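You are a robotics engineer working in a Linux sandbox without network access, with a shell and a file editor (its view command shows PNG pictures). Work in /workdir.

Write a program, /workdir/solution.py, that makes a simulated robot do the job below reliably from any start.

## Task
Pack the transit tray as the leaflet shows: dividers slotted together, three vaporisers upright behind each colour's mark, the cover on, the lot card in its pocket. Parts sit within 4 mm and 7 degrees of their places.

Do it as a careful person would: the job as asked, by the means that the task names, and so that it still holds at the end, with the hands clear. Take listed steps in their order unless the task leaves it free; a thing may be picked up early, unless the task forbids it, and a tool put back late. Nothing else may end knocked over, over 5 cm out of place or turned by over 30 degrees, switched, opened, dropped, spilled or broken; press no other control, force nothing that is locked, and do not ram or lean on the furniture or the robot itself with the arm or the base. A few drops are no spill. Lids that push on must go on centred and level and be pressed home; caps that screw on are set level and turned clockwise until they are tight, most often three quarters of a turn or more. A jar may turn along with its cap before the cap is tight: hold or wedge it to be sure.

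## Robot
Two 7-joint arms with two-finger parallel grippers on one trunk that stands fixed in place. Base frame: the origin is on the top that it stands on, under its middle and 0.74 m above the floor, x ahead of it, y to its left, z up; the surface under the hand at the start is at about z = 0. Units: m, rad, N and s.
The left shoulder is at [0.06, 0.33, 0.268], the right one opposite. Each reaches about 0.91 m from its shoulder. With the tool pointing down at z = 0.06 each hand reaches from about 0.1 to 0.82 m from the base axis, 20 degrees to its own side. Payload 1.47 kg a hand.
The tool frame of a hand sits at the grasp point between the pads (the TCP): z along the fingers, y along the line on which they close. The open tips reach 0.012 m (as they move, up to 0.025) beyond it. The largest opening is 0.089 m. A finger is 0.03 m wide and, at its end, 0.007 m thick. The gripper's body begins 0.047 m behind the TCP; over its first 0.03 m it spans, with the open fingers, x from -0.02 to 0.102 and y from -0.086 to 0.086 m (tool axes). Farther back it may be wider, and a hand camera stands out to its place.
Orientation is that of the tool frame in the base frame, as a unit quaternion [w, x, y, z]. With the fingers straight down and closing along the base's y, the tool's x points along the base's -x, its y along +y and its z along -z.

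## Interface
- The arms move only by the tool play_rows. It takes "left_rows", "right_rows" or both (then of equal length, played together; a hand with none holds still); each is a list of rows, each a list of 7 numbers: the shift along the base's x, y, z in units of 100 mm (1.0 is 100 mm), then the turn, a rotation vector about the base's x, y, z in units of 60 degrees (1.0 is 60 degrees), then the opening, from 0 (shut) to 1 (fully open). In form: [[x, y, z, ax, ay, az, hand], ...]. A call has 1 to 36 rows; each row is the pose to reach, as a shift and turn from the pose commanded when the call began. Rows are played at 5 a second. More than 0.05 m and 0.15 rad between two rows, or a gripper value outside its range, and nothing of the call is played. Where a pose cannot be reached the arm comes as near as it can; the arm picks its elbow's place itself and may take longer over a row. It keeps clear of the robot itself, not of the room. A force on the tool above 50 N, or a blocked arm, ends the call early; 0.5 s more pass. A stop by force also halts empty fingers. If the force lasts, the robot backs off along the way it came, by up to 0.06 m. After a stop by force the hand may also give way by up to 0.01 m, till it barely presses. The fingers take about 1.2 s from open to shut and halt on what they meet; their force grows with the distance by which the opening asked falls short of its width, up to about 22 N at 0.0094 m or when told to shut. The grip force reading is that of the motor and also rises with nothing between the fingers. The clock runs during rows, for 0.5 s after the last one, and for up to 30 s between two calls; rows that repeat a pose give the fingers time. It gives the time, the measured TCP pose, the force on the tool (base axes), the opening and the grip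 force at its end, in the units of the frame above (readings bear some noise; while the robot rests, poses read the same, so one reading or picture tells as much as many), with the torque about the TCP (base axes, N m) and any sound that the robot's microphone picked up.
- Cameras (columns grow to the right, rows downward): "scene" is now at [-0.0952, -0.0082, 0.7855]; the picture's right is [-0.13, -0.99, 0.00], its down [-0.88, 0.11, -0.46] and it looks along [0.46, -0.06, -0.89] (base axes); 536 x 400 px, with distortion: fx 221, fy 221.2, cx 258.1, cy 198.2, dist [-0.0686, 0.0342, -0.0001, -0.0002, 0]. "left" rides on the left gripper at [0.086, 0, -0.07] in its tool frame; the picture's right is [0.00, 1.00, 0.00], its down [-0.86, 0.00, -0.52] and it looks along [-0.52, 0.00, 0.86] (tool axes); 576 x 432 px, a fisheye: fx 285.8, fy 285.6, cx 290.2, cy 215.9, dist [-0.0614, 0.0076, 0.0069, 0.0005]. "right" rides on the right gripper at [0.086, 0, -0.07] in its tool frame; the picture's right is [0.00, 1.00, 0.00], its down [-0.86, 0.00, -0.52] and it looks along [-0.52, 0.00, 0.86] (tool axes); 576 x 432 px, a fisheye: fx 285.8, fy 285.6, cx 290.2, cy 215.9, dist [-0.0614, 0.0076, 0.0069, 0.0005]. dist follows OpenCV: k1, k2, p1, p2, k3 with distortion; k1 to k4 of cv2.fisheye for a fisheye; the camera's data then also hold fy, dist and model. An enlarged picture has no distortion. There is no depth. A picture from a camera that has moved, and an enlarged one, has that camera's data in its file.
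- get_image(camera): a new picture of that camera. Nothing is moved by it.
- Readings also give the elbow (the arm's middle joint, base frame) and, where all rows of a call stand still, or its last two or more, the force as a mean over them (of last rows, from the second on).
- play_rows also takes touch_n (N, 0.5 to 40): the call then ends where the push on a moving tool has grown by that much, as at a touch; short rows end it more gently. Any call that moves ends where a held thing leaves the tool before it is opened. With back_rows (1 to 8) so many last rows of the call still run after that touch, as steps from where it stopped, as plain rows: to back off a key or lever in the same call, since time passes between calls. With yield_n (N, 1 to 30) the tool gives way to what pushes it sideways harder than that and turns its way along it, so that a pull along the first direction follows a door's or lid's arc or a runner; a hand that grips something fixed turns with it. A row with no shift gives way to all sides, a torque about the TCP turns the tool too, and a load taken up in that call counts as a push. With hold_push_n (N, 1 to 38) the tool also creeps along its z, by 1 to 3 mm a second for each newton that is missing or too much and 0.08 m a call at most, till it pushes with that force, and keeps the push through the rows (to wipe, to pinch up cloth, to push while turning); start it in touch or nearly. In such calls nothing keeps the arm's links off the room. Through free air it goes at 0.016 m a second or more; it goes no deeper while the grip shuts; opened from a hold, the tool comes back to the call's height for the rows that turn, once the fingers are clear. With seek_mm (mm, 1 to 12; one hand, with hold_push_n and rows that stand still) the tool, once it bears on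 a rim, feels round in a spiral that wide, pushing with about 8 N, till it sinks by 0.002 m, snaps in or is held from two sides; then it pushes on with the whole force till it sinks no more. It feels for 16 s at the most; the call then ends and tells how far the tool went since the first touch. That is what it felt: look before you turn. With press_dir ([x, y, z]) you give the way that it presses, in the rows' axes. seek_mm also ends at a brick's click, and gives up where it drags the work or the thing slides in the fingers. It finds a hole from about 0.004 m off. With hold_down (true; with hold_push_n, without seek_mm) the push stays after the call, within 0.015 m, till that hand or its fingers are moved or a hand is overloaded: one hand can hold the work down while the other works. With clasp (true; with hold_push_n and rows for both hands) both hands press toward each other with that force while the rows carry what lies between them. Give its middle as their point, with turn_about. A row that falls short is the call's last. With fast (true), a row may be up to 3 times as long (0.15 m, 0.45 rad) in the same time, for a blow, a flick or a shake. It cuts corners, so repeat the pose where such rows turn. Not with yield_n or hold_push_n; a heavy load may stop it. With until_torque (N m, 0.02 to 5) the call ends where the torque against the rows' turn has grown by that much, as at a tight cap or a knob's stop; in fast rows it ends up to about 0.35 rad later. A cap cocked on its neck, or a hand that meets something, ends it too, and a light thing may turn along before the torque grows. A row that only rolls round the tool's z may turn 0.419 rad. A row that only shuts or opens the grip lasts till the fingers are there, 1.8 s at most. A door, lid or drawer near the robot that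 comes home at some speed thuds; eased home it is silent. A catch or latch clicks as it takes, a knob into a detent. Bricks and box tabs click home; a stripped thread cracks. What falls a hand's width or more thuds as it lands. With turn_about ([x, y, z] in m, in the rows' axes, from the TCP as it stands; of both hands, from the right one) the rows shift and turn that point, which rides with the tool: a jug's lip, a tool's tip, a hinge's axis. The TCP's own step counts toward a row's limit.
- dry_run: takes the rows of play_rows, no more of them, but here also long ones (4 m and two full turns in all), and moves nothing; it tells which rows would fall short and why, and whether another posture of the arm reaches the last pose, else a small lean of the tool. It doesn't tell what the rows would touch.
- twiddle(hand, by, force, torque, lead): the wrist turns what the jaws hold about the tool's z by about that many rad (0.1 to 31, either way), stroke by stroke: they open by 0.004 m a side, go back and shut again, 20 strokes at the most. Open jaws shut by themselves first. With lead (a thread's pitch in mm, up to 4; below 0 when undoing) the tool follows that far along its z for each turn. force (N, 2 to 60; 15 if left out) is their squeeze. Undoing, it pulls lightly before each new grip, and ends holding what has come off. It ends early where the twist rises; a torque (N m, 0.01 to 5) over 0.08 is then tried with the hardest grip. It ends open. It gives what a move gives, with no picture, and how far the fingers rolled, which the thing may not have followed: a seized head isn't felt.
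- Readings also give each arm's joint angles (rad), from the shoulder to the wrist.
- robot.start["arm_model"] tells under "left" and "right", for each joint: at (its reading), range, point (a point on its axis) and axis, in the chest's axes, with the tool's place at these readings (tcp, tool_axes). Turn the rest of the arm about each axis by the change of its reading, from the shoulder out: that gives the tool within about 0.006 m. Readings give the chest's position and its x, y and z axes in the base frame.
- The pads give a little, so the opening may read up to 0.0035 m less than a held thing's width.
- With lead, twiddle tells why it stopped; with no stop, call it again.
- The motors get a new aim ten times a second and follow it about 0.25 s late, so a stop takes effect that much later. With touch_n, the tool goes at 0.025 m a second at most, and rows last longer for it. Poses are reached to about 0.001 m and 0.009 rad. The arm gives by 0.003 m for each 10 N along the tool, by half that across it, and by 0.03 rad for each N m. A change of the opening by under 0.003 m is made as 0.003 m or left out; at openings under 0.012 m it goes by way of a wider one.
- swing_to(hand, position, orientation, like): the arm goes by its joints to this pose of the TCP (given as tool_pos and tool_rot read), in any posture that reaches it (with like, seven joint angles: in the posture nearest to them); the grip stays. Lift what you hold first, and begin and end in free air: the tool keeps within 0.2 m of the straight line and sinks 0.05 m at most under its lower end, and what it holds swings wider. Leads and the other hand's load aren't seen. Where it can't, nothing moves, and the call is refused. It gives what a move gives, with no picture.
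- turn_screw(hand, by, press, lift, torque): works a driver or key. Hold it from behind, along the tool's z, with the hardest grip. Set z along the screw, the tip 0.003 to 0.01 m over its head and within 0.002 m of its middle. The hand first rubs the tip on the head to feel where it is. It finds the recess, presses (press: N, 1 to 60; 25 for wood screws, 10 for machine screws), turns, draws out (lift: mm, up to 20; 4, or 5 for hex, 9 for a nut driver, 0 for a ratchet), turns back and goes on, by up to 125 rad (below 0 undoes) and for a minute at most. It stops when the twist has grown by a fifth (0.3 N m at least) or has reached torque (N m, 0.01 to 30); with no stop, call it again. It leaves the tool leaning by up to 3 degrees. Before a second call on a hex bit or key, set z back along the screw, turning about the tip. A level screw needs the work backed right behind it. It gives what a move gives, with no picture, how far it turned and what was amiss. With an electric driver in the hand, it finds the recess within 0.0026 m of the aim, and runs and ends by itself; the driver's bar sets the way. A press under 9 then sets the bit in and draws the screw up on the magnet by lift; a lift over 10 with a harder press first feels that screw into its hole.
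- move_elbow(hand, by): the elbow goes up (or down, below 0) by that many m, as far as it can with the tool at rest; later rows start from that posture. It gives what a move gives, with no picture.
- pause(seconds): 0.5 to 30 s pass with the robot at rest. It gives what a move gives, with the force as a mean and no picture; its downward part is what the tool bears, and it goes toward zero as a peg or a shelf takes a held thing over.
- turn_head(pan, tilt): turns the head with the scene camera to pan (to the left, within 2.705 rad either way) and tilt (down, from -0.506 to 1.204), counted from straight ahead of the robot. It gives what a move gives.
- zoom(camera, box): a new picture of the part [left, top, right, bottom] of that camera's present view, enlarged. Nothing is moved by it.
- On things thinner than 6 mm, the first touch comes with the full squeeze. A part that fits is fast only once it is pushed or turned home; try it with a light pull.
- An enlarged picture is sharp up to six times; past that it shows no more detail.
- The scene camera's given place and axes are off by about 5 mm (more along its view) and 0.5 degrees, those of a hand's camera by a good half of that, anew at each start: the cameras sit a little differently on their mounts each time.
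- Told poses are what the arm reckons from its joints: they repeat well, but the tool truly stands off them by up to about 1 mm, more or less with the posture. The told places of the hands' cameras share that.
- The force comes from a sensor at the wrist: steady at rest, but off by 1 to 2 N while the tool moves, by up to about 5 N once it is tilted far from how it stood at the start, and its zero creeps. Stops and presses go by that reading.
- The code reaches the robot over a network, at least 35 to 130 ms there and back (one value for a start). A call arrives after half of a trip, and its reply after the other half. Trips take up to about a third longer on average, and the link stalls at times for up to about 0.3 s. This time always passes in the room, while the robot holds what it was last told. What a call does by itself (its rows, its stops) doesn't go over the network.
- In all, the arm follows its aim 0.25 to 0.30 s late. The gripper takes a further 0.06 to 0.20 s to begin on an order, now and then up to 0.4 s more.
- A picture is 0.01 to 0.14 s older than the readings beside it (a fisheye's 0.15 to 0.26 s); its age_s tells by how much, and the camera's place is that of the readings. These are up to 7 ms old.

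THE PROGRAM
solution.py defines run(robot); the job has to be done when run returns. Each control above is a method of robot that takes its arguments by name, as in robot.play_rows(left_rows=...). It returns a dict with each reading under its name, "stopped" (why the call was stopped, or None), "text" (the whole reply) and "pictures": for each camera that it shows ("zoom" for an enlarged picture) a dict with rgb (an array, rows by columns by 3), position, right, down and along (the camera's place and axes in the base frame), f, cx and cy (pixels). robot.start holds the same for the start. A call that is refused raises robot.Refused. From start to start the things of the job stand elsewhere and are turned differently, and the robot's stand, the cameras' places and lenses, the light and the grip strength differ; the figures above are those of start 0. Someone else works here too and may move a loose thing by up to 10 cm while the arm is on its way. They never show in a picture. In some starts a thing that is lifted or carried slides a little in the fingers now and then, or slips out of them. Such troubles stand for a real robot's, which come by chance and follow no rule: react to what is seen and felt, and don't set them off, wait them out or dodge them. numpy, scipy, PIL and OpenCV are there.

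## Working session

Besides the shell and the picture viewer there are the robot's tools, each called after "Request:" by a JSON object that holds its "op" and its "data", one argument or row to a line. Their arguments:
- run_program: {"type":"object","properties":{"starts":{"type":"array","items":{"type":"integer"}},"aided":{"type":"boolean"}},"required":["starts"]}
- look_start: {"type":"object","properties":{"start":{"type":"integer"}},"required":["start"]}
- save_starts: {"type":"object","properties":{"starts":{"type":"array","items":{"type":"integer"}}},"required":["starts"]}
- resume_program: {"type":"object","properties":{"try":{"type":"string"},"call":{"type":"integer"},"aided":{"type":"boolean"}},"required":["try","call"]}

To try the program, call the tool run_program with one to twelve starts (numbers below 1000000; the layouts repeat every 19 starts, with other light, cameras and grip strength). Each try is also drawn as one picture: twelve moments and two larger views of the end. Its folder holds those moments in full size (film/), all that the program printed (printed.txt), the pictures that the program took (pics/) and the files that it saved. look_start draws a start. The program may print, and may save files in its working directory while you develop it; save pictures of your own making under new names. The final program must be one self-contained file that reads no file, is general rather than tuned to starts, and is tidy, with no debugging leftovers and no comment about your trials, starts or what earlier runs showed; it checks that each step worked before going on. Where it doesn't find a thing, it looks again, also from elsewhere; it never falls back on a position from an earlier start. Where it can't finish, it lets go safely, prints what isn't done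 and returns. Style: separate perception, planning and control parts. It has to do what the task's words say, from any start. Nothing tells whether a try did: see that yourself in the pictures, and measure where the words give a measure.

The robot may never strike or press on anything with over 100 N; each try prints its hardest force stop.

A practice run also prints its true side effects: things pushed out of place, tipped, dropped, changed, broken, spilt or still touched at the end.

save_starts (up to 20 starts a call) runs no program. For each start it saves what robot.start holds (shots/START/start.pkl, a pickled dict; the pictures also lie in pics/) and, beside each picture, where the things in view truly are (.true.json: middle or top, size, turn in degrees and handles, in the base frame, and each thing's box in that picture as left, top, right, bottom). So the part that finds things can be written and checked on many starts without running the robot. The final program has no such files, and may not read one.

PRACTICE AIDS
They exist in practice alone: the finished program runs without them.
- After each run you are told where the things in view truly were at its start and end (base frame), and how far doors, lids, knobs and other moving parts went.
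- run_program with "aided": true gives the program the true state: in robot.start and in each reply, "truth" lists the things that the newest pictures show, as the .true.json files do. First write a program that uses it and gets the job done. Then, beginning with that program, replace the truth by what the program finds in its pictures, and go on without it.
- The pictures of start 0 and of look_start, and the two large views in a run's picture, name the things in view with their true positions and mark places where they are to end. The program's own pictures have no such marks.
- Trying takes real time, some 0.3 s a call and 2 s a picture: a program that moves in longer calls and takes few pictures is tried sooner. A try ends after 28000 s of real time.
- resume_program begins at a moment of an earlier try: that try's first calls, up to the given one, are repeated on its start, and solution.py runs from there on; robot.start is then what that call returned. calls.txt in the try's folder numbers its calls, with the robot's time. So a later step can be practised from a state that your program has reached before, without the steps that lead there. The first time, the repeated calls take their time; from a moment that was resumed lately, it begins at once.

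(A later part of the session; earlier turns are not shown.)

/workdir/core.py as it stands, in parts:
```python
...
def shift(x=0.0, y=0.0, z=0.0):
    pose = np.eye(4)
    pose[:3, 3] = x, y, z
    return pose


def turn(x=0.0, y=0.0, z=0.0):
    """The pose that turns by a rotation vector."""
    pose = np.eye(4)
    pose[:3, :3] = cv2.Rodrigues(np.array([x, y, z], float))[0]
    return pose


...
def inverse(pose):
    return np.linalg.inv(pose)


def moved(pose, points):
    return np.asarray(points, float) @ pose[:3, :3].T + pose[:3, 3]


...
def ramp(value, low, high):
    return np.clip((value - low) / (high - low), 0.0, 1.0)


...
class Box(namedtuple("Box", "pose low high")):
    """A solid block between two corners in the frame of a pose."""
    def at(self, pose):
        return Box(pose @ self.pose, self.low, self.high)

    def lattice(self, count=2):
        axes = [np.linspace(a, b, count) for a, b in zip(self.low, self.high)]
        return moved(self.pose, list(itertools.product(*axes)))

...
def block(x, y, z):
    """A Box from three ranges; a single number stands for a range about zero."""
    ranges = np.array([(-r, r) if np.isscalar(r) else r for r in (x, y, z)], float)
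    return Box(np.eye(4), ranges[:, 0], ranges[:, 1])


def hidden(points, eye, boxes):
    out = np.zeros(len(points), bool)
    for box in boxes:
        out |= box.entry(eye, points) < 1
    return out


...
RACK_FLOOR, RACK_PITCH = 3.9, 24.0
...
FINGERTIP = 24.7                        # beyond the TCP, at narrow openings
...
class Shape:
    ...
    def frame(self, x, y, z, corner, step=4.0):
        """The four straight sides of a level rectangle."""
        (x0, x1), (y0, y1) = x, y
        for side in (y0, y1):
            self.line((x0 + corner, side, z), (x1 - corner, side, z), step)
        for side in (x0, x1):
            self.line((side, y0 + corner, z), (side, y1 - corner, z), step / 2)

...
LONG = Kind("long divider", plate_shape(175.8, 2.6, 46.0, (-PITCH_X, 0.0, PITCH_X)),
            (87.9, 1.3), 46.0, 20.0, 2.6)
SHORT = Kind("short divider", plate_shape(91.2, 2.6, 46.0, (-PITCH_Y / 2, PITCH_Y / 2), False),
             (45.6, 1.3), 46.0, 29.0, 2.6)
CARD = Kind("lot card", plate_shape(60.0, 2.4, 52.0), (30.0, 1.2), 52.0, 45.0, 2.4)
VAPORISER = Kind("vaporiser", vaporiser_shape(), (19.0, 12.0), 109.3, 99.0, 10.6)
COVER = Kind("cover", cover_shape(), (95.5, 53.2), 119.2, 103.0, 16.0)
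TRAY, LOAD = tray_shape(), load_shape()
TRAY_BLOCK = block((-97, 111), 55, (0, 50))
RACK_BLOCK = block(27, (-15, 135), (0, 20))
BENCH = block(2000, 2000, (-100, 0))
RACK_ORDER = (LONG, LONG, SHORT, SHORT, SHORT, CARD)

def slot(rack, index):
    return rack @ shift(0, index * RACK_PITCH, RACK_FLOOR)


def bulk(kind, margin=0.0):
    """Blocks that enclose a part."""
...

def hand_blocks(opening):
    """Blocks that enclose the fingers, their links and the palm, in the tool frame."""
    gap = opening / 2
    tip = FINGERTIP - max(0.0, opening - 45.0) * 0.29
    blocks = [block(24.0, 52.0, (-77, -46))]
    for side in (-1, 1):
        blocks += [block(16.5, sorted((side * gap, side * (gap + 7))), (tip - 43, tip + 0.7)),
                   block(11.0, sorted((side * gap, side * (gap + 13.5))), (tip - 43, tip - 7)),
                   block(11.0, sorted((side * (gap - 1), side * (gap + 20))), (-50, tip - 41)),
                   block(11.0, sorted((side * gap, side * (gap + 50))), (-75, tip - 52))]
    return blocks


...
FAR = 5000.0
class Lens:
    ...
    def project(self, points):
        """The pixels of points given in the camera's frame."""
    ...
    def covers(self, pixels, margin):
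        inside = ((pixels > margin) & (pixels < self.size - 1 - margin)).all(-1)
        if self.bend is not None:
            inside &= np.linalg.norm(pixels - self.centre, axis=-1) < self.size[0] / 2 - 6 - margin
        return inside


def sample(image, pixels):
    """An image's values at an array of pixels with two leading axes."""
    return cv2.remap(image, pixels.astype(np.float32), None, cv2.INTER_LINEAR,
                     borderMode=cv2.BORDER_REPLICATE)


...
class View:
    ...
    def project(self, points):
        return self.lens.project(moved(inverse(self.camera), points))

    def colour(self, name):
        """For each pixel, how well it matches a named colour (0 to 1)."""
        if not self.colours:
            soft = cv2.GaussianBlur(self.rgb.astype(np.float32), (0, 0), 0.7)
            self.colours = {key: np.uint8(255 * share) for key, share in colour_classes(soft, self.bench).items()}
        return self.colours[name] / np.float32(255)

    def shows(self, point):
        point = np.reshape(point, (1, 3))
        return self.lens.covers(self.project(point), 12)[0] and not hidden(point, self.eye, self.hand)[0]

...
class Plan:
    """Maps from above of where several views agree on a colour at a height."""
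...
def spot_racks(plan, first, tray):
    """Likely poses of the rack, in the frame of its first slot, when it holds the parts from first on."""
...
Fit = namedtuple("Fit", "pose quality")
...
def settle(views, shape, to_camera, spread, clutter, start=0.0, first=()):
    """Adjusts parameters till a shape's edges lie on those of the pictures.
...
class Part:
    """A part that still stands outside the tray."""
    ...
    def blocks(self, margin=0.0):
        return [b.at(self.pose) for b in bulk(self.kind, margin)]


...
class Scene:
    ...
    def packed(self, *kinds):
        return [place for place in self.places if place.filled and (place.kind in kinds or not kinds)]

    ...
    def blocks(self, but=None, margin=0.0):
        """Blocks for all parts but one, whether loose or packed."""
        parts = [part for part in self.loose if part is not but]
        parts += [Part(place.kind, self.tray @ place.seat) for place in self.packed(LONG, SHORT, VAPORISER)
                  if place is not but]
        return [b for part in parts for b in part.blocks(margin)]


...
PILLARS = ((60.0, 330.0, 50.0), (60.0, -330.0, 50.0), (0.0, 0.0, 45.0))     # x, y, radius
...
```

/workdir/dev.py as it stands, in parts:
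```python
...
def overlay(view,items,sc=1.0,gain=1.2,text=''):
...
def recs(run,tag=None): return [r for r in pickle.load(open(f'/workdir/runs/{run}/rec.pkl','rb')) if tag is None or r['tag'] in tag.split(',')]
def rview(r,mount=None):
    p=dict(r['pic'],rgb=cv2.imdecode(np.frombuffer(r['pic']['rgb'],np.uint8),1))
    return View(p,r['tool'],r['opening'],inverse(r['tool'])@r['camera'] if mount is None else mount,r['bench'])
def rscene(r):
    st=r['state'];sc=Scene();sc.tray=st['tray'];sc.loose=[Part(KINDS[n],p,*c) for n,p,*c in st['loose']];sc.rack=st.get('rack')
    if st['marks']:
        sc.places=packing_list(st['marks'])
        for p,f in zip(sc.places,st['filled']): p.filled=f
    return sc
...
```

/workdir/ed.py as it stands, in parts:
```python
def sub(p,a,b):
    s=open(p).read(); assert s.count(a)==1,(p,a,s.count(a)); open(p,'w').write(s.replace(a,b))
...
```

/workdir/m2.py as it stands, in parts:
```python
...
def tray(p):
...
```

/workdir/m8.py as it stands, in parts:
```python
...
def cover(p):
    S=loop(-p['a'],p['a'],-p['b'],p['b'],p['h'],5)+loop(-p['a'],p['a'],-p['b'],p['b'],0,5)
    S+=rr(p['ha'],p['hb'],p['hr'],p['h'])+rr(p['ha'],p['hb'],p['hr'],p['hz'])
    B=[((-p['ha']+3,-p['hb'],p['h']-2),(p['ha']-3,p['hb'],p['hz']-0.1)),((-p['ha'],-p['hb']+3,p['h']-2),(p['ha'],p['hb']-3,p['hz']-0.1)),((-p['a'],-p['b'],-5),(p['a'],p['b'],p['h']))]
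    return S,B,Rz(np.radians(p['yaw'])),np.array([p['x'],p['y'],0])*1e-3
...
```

View /workdir/v/m.jpg

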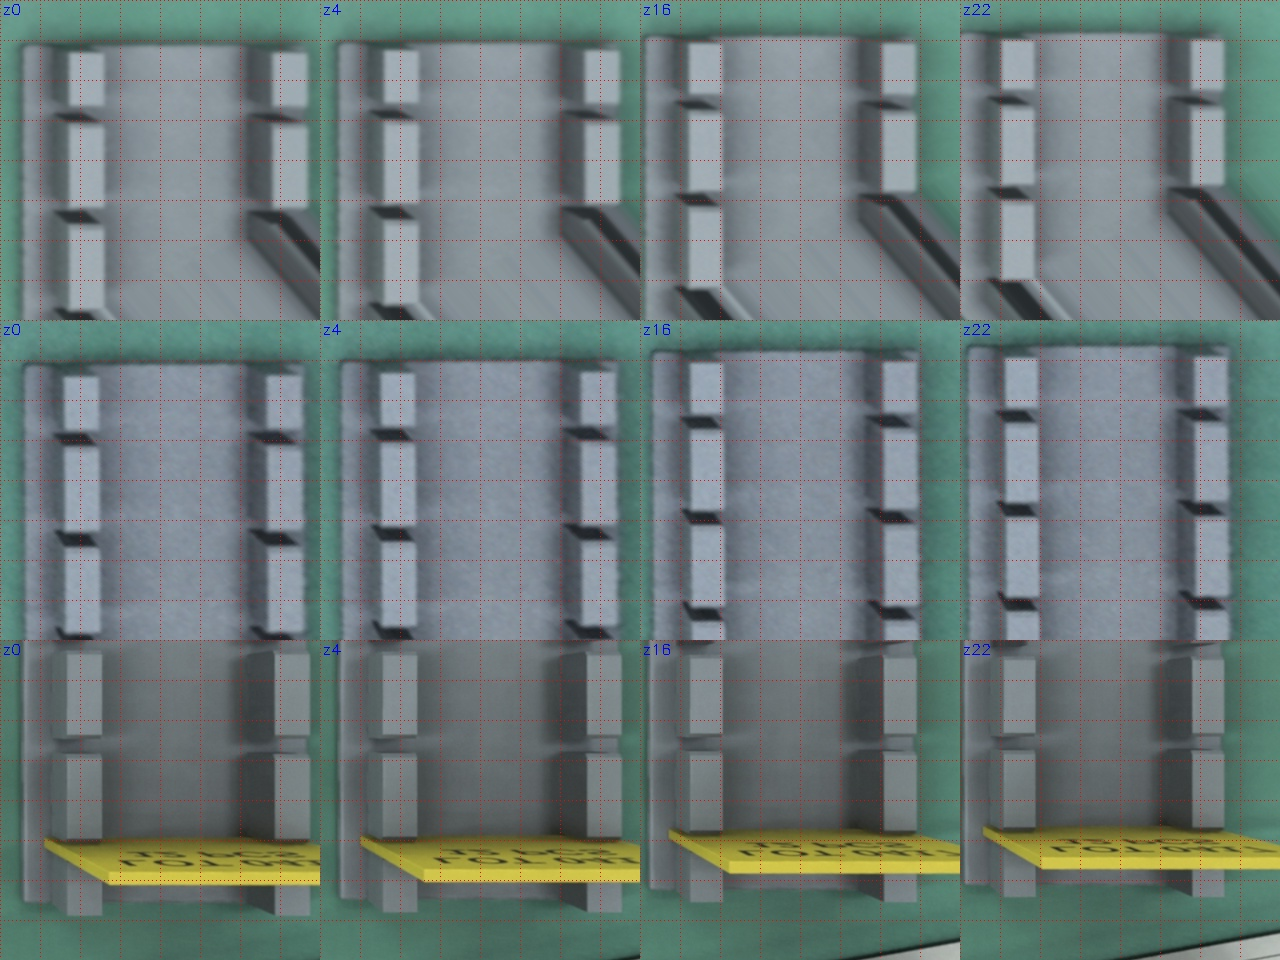

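```bash
cd /workdir && cat ed.py && cp -r src v/src_pre_rescue && python3 - <<'E'
from ed import *
sub(B,'''RACK_BLOCK = block(27, (-15, 135), (0, 20))
BENCH = block(2000, 2000, (-100, 0))
''','''RACK_BLOCKS = [block(x, (-15, 135), (0, z)) for x, z in ((34, RACK_FLOOR), ((-28, -20), 18), ((20, 28), 18))]
LEAFLET = block(165, (0, 80), (0, 300)).at(shift(y=150) @ turn(x=-0.52))    # leans back behind the rack
BENCH = block(2000, 2000, (-100, 0))
''')
sub(B,'''def hand_blocks(opening):
    """Blocks that enclose the fingers, their links and the palm, in the tool frame."""
    gap = opening / 2
    tip = FINGERTIP - max(0.0, opening - 45.0) * 0.29
''','''def middle_of(kind, pose):
    return moved(pose, (0, 0, kind.height / 2))


def fingertip(opening):
    """How far the fingers, which swing on links, reach beyond the TCP."""
    return FINGERTIP - 54.7 + np.sqrt(54.7 ** 2 - max(0.0, opening / 2 - 9.4) ** 2)


def hand_blocks(opening):
    """Blocks that enclose the fingers, their links and the palm, in the tool frame."""
    gap, tip = opening / 2, fingertip(opening)
''')
E
cat > src/c_stray.py <<'E'
# =============================================================================
# Perception: parts that have fallen and lie anyhow
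# =============================================================================

Setting = namedtuple("Setting", "known alike")      # blocks: of all known things, of those of one colour


def paint(kind, colour):
    """The name of a part's colour."""
    return colour if kind is VAPORISER else {CARD.name: "yellow", COVER.name: "blue"}.get(kind.name, "brown")


def painted_points(kind):
    """Points that fill the coloured bulk of a part."""
    x, y = kind.half
    if kind is VAPORISER:
        across = [(-x + 2, 0), (x - 2, 0), (-8, -y + 2), (8, -y + 2), (-8, y - 2), (8, y - 2)]
        points = [(*spot, z) for spot in across for z in (2, 9, 20, 32, 44, 56, 66, 82, 88)]
        points += [(u, 0, z) for u in (-8, 8) for z in (99, 103, 107)]
    elif kind is COVER:
        points = block(24, 6, (101, 117)).lattice(4)
    else:
        points = [(u, 0, z) for u in np.linspace(1.5 - x, x - 1.5, 14) for z in (1.5, kind.height - 1.5)]
        points += [(u, 0, z) for u in (1.5 - x, -0.7 * x, 0.15 * x, 0.7 * x, x - 1.5)
                   for z in np.linspace(7, kind.height - 7, 6)]
    return np.array(points, float)


class Hull:
    """For each cell of a region, how well the views that reach it agree on a part's colour (-1 to 1).

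    Known blocks hide what lies behind them, and those that are alike in
    colour account for the pixels that they cover.
    """

    def __init__(self, views, kind, colour, setting, region, cell):
        self.low, self.cell, self.eyes = region.low, cell, np.array([view.eye for view in views])
        self.kind, self.centre = kind, painted_points(kind).mean(0)
        self.points = painted_points(kind) - self.centre
        xs, ys, zs = (np.arange(a, b, cell) for a, b in zip(region.low, region.high))
        votes, weights = np.zeros((2, len(zs), len(xs), len(ys)), np.float32)
        for view in views:
            depth = view.depth(view.hand + setting.known)
            evidence = 2 * view.colour(paint(kind, colour)) - 1
            evidence[(view.depth(setting.alike) < FAR) & (evidence > 0)] = 0.0
            for k, z in enumerate(zs):
                grid = np.stack(np.meshgrid(xs, ys, [z], indexing="ij"), -1)[:, :, 0]
                pixels, span = view.project(grid), np.linalg.norm(grid - view.eye, axis=-1)
                weight = (span < sample(depth, pixels) + 2) * view.lens.covers(pixels, 2) * (250.0 / span) ** 3
                votes[k] += weight * sample(evidence, pixels)
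                weights[k] += weight
        self.values = np.moveaxis(votes / (weights + 0.06), 0, -1)

    def blobs(self, count):
        """The middles of patches of the colour that are about as large as a part."""
        filled = ramp(self.values, 0.25, 0.55)
        near, wide = (cv2.GaussianBlur(filled.max(2), (0, 0), size / self.cell, borderType=cv2.BORDER_REPLICATE)
                      for size in (14.0, 45.0))
        mass, cells = near - 1.3 * wide, np.moveaxis(np.indices(near.shape), 0, -1)
        for _ in range(count):
            if mass.max() < 0.06:
                break
            peak = np.unravel_index(mass.argmax(), mass.shape)
            apart = np.linalg.norm(cells - peak, axis=-1) * self.cell
            yield self.low + self.cell * np.r_[peak, filled[apart < 25].sum(0).argmax()]
            mass[apart < 60] = 0.0

    def fill(self, turns, centres):
        """How well the part fills the colour at these turns and places, the better the more of it shows."""
        spots = turns @ self.points.T + centres[..., None]
        cells = np.moveaxis((spots - self.low[:, None]) / self.cell, -2, 0)
        inside = map_coordinates(self.values, cells, order=1, cval=-1.0) - ramp(spots[..., 2, :], 0.0, -4.0)
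        sights = self.eyes - centres.reshape(-1, 3).mean(0)
        spans, faces = np.linalg.norm(sights, axis=1), 1.0 / (np.ptp(self.points, axis=0) + 3.0)
        shown = np.average(abs(sights / spans[:, None] @ turns) @ faces, -1, spans ** -3) / faces.max()
        return inside.mean(-1) * shown ** 0.3

    def score(self, pose):
        return float(self.fill(pose[None, :3, :3], moved(pose, [self.centre]))[0])

    def lay(self, near, walkers=40):
        """Distinct poses near a point at which the part fills the colour best, the best first."""
        dice, each = np.random.default_rng(0), np.arange(walkers)
        turns, centres = np.tile(np.eye(3), (walkers, 1, 1)), near + dice.normal(size=(walkers, 3)) * (14, 14, 8)
        for stride in np.r_[3.0, 1.0, np.geomspace(0.6, 0.015, 22)]:
            steps = dice.normal(size=(walkers, 100, 6)) * stride * np.linspace(0, 1, 100)[:, None]
            spins = Rotation.from_rotvec(steps[..., 3:].reshape(-1, 3)).as_matrix().reshape(walkers, -1, 3, 3)
            tried = spins @ turns[:, None], centres[:, None] + steps[..., :3] * min(40.0, 20.0 / stride)
            merit = self.fill(*tried)
            turns, centres = (value[each, merit.argmax(1)] for value in tried)
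        kept = []
        for k in np.argsort(-merit.max(1)):
            if all(np.linalg.norm(centres[k] - centres[j]) > 8 or abs((turns[k] * turns[j]).sum(0)).min() < 0.96
                   for j in kept):
                kept.append(k)
        return [shift(*centres[k]) @ turn(*Rotation.from_matrix(turns[k]).as_rotvec()) @ shift(*-self.centre)
                for k in kept]


def spot_strays(views, kind, colour, setting, tray):
    """Rough poses at which a fallen part may lie, the likeliest first."""
    region = block((0, 640), (tray[1, 3] - 400, tray[1, 3] + 520), (0, 150))
    hull = Hull(views, kind, colour, setting, region, 4.0)
    poses = sorted((hull.lay(blob, 16)[0] for blob in hull.blobs(10)), key=lambda pose: -hull.score(pose))
    return [pose for pose in poses if hull.score(pose) > 0.2]


def turned_over(kind, pose, *rotation):
    """The pose of a part that is turned about its middle."""
    return pose @ shift(z=kind.height / 2) @ turn(*rotation) @ shift(z=-kind.height / 2)


def fit_lying(views, kind, guess, clutter):
    """The pose of a part in any attitude, by its edges."""
    def pose(p):
        return turned_over(kind, guess @ shift(*p[:3]), *p[3:])

    values, qualities = settle(views, kind.shape, lambda p, v: inverse(v.camera) @ pose(p),
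                               (4.0, 4.0, 4.0, 0.12, 0.12, 0.12), clutter, first=(5.0, 4.0, 3.0))
    return Fit(pose(values), np.mean(qualities))


def print_shown(views, card):
    """How clearly some views show the lettering of a card at a pose, or None if they don't face it."""
    def light(view, z):
        spots = block(22, (-1.2, -1.2), z).at(card).lattice(12)
        spots = spots[~hidden(spots, view.eye, view.hand)]
        return np.log(sample(view.smooth, view.project(spots)[None])[..., 1]).std() if len(spots) > 500 else None

    facing = [view for view in views if moved(inverse(card), view.eye)[1] < -25.0]
    contrasts = [light(view, (27, 45)) for view in facing]
    return max((contrast for contrast in contrasts if contrast is not None), default=0.0)


def locate(views, kind, colour, guess, setting):
    """The exact pose of a part near a rough one, from close views."""
    centre, reach = moved(guess, painted_points(kind).mean(0)), np.ptp(painted_points(kind), axis=0).max() / 2 + 35
    region = Box(np.eye(4), np.maximum(centre - reach, (-FAR, -FAR, -2.5)), centre + reach)
    hull = Hull(views, kind, colour, setting, region, 2.5)
    starts = [guess] + hull.lay(centre)[:5]
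    if kind not in (CARD, COVER):
        starts += [turned_over(kind, start, np.pi) for start in starts]
    fits = [fit_lying(views, kind, start, setting.known) for start in starts]
    fit = max(fits, key=lambda fit: fit.quality * (hull.score(fit.pose) + 0.1))
    if kind is CARD:
        ways = [fit.pose] + [turned_over(kind, fit.pose, *np.pi * axis) for axis in np.eye(3)]
        fit = fit._replace(pose=max(ways, key=lambda way: max(print_shown(views, way), 0.08)))
    return fit._replace(quality=fit.quality * ramp(hull.score(fit.pose), 0.0, 0.25))


def at_rest(kind, pose):
    """A part's pose with a side flat on the bench, if it's nearly so."""
    axis = abs(pose[2, :3]).argmax()
    up, middle = pose[:3, axis] * np.sign(pose[2, axis]), middle_of(kind, pose)
    flat = (shift(*middle[:2], (*kind.half, kind.height / 2)[axis]) @ turn(*np.cross(up, (0, 0, 1)))
            @ shift(*-middle) @ pose)
    corners = bulk(kind)[0].lattice()
    return flat if abs(moved(flat, corners) - moved(pose, corners)).max() < 3.0 else pose


E
cat > t26.py <<'E'
from dev import *
CASES=[('015_start38',573,VAPORISER,'teal'),('016_start75',563,VAPORISER,'white'),('010_start20',160,LONG,''),('010_start26',121,LONG,''),('010_start36',198,SHORT,'')]
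if __name__=='__main__':
  for run,call,kind,col in CASES:
    R=recs(run,'survey');calls=sorted(set(r['call'] for r in R));r0=[r for r in R if r['call']==calls[0]];V0=[rview(r) for r in r0];s0=rscene(r0[0])
    rack=spot_racks(Plan(V0),0,s0.tray)[0]
    rs=[r for r in R if r['call']==call];V=[rview(r) for r in rs];sc=rscene(rs[0]);first=len(sc.packed(LONG,SHORT))
    sc.loose=[p for p in sc.loose if p.kind in(VAPORISER,COVER)]+[Part(RACK_ORDER[k],slot(rack,k)) for k in range(first+(kind is not VAPORISER),6)]
    alike=[b for p in sc.loose+[Part(q.kind,sc.tray@q.seat,q.colour) for q in sc.packed()] if paint(p.kind,p.colour)==paint(kind,col) for b in p.blocks(3.0)]
    K=sc.blocks(margin=2.0)+[b.at(sc.tray) for b in TRAY.solids]+[b.at(rack) for b in RACK_BLOCKS+[LEAFLET]]+[block((x-r,x+r),(y-r,y+r),(0,300)) for x,y,r in PILLARS]
    S=Setting(K,alike);t=time.time();G=spot_strays(V,kind,col,S,sc.tray);print(run,'%.1fs'%(time.time()-t));best=None
    for g in G[:3]:
        t=time.time();mid=middle_of(kind,g);near=sorted((v for v in V if v.shows(mid)),key=lambda v:np.linalg.norm(v.eye-mid))[:4]
        f=locate(near,kind,col,g,S)
        print('  ',mid,'->',middle_of(kind,f.pose),'z',f.pose[:3,2],'q %.2f'%f.quality,'%.1fs'%(time.time()-t))
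        if best is None or f.quality>best[0].quality: best=f,near,mid
    f,near,mid=best
    ims=[]
    for v in near[:2]:
        im=overlay(v,[(kind.shape,f.pose,K)],3.0);u,w=(v.project(mid)*3).astype(int);im=cv2.copyMakeBorder(im,200,200,200,200,0);ims.append(im[w:w+400,u:u+400][40:-40,40:-40])
    cv2.imwrite(f'v/f_{run}.png',np.vstack(ims))
  cv2.imwrite('v/m.jpg',np.hstack([cv2.imread(f'v/f_{c[0]}.png') for c in CASES]))
E
python3 t26.py
```

```text
def sub(p,a,b):
    s=open(p).read(); assert s.count(a)==1,(p,a,s.count(a)); open(p,'w').write(s.replace(a,b))
def between(p,a,b,new):
    s=open(p).read(); i=s.index(a); j=s.index(b,i) if b else len(s); open(p,'w').write(s[:i]+new+s[j:])
A,B,C,D,E,F,Z=['/workdir/src/'+n for in_ in [0] for n in 'a_head.py b_shapes.py c_see.py d_plan.py e_arm.py f_job.py z_dev.py'.split()]
015_start38 2.8s
   [204.22  -2.78  15.07] -> [204.26  -1.61  13.27] z [ 0.07 -1.    0.03] q 0.79 2.4s
   [204.03  -2.43  14.37] -> [204.26  -1.6   13.24] z [ 0.07 -1.    0.03] q 0.79 2.5s
   [204.65  -2.84  15.61] -> [204.22  -1.62  13.21] z [ 0.07 -1.    0.03] q 0.79 2.6s
016_start75 3.9s
   [430.51  45.5   18.14] -> [430.09  44.94  10.56] z [0.1  0.99 0.03] q 0.66 2.6s
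   [122.36 301.55  93.69] -> [129.25 302.93  91.87] z [ 0.16  0.03 -0.99] q 0.24 2.6s
   [575.67  68.54  82.26] -> [578.19  63.95  86.78] z [-0.15 -0.99  0.04] q 0.45 1.5s
010_start20 3.9s
   [367.64 -69.83  32.66] -> [368.82 -67.46  35.48] z [0.57 0.02 0.82] q 0.60 2.6s
   [367.38 -69.83  31.66] -> [368.82 -67.45  35.48] z [0.57 0.02 0.82] q 0.60 2.6s
   [366.62 -69.9   30.46] -> [368.81 -67.46  35.45] z [0.57 0.02 0.82] q 0.60 2.5s
010_start26 4.4s
   [260.15 -43.32  25.98] -> [273.43 -41.8   45.04] z [0.92 0.06 0.39] q 0.55 3.0s
   [259.92 -43.3   25.91] -> [273.46 -41.83  45.1 ] z [0.92 0.06 0.39] q 0.56 2.8s
   [260.6  -42.71  37.81] -> [273.43 -41.8   45.06] z [0.92 0.06 0.39] q 0.55 2.9s
010_start36 4.7s
   [ 376.07 -277.89   20.57] -> [ 375.94 -278.44   22.45] z [ 0.94  0.33 -0.01] q 0.83 2.4s
   [ 376.05 -277.99   20.46] -> [ 375.86 -278.47   22.44] z [0.95 0.33 0.  ] q 0.83 2.2s
   [ 360.26 -653.13   49.31] -> [ 362.37 -655.28   47.58] z [-0.08  0.8  -0.59] q 0.51 1.6s
```

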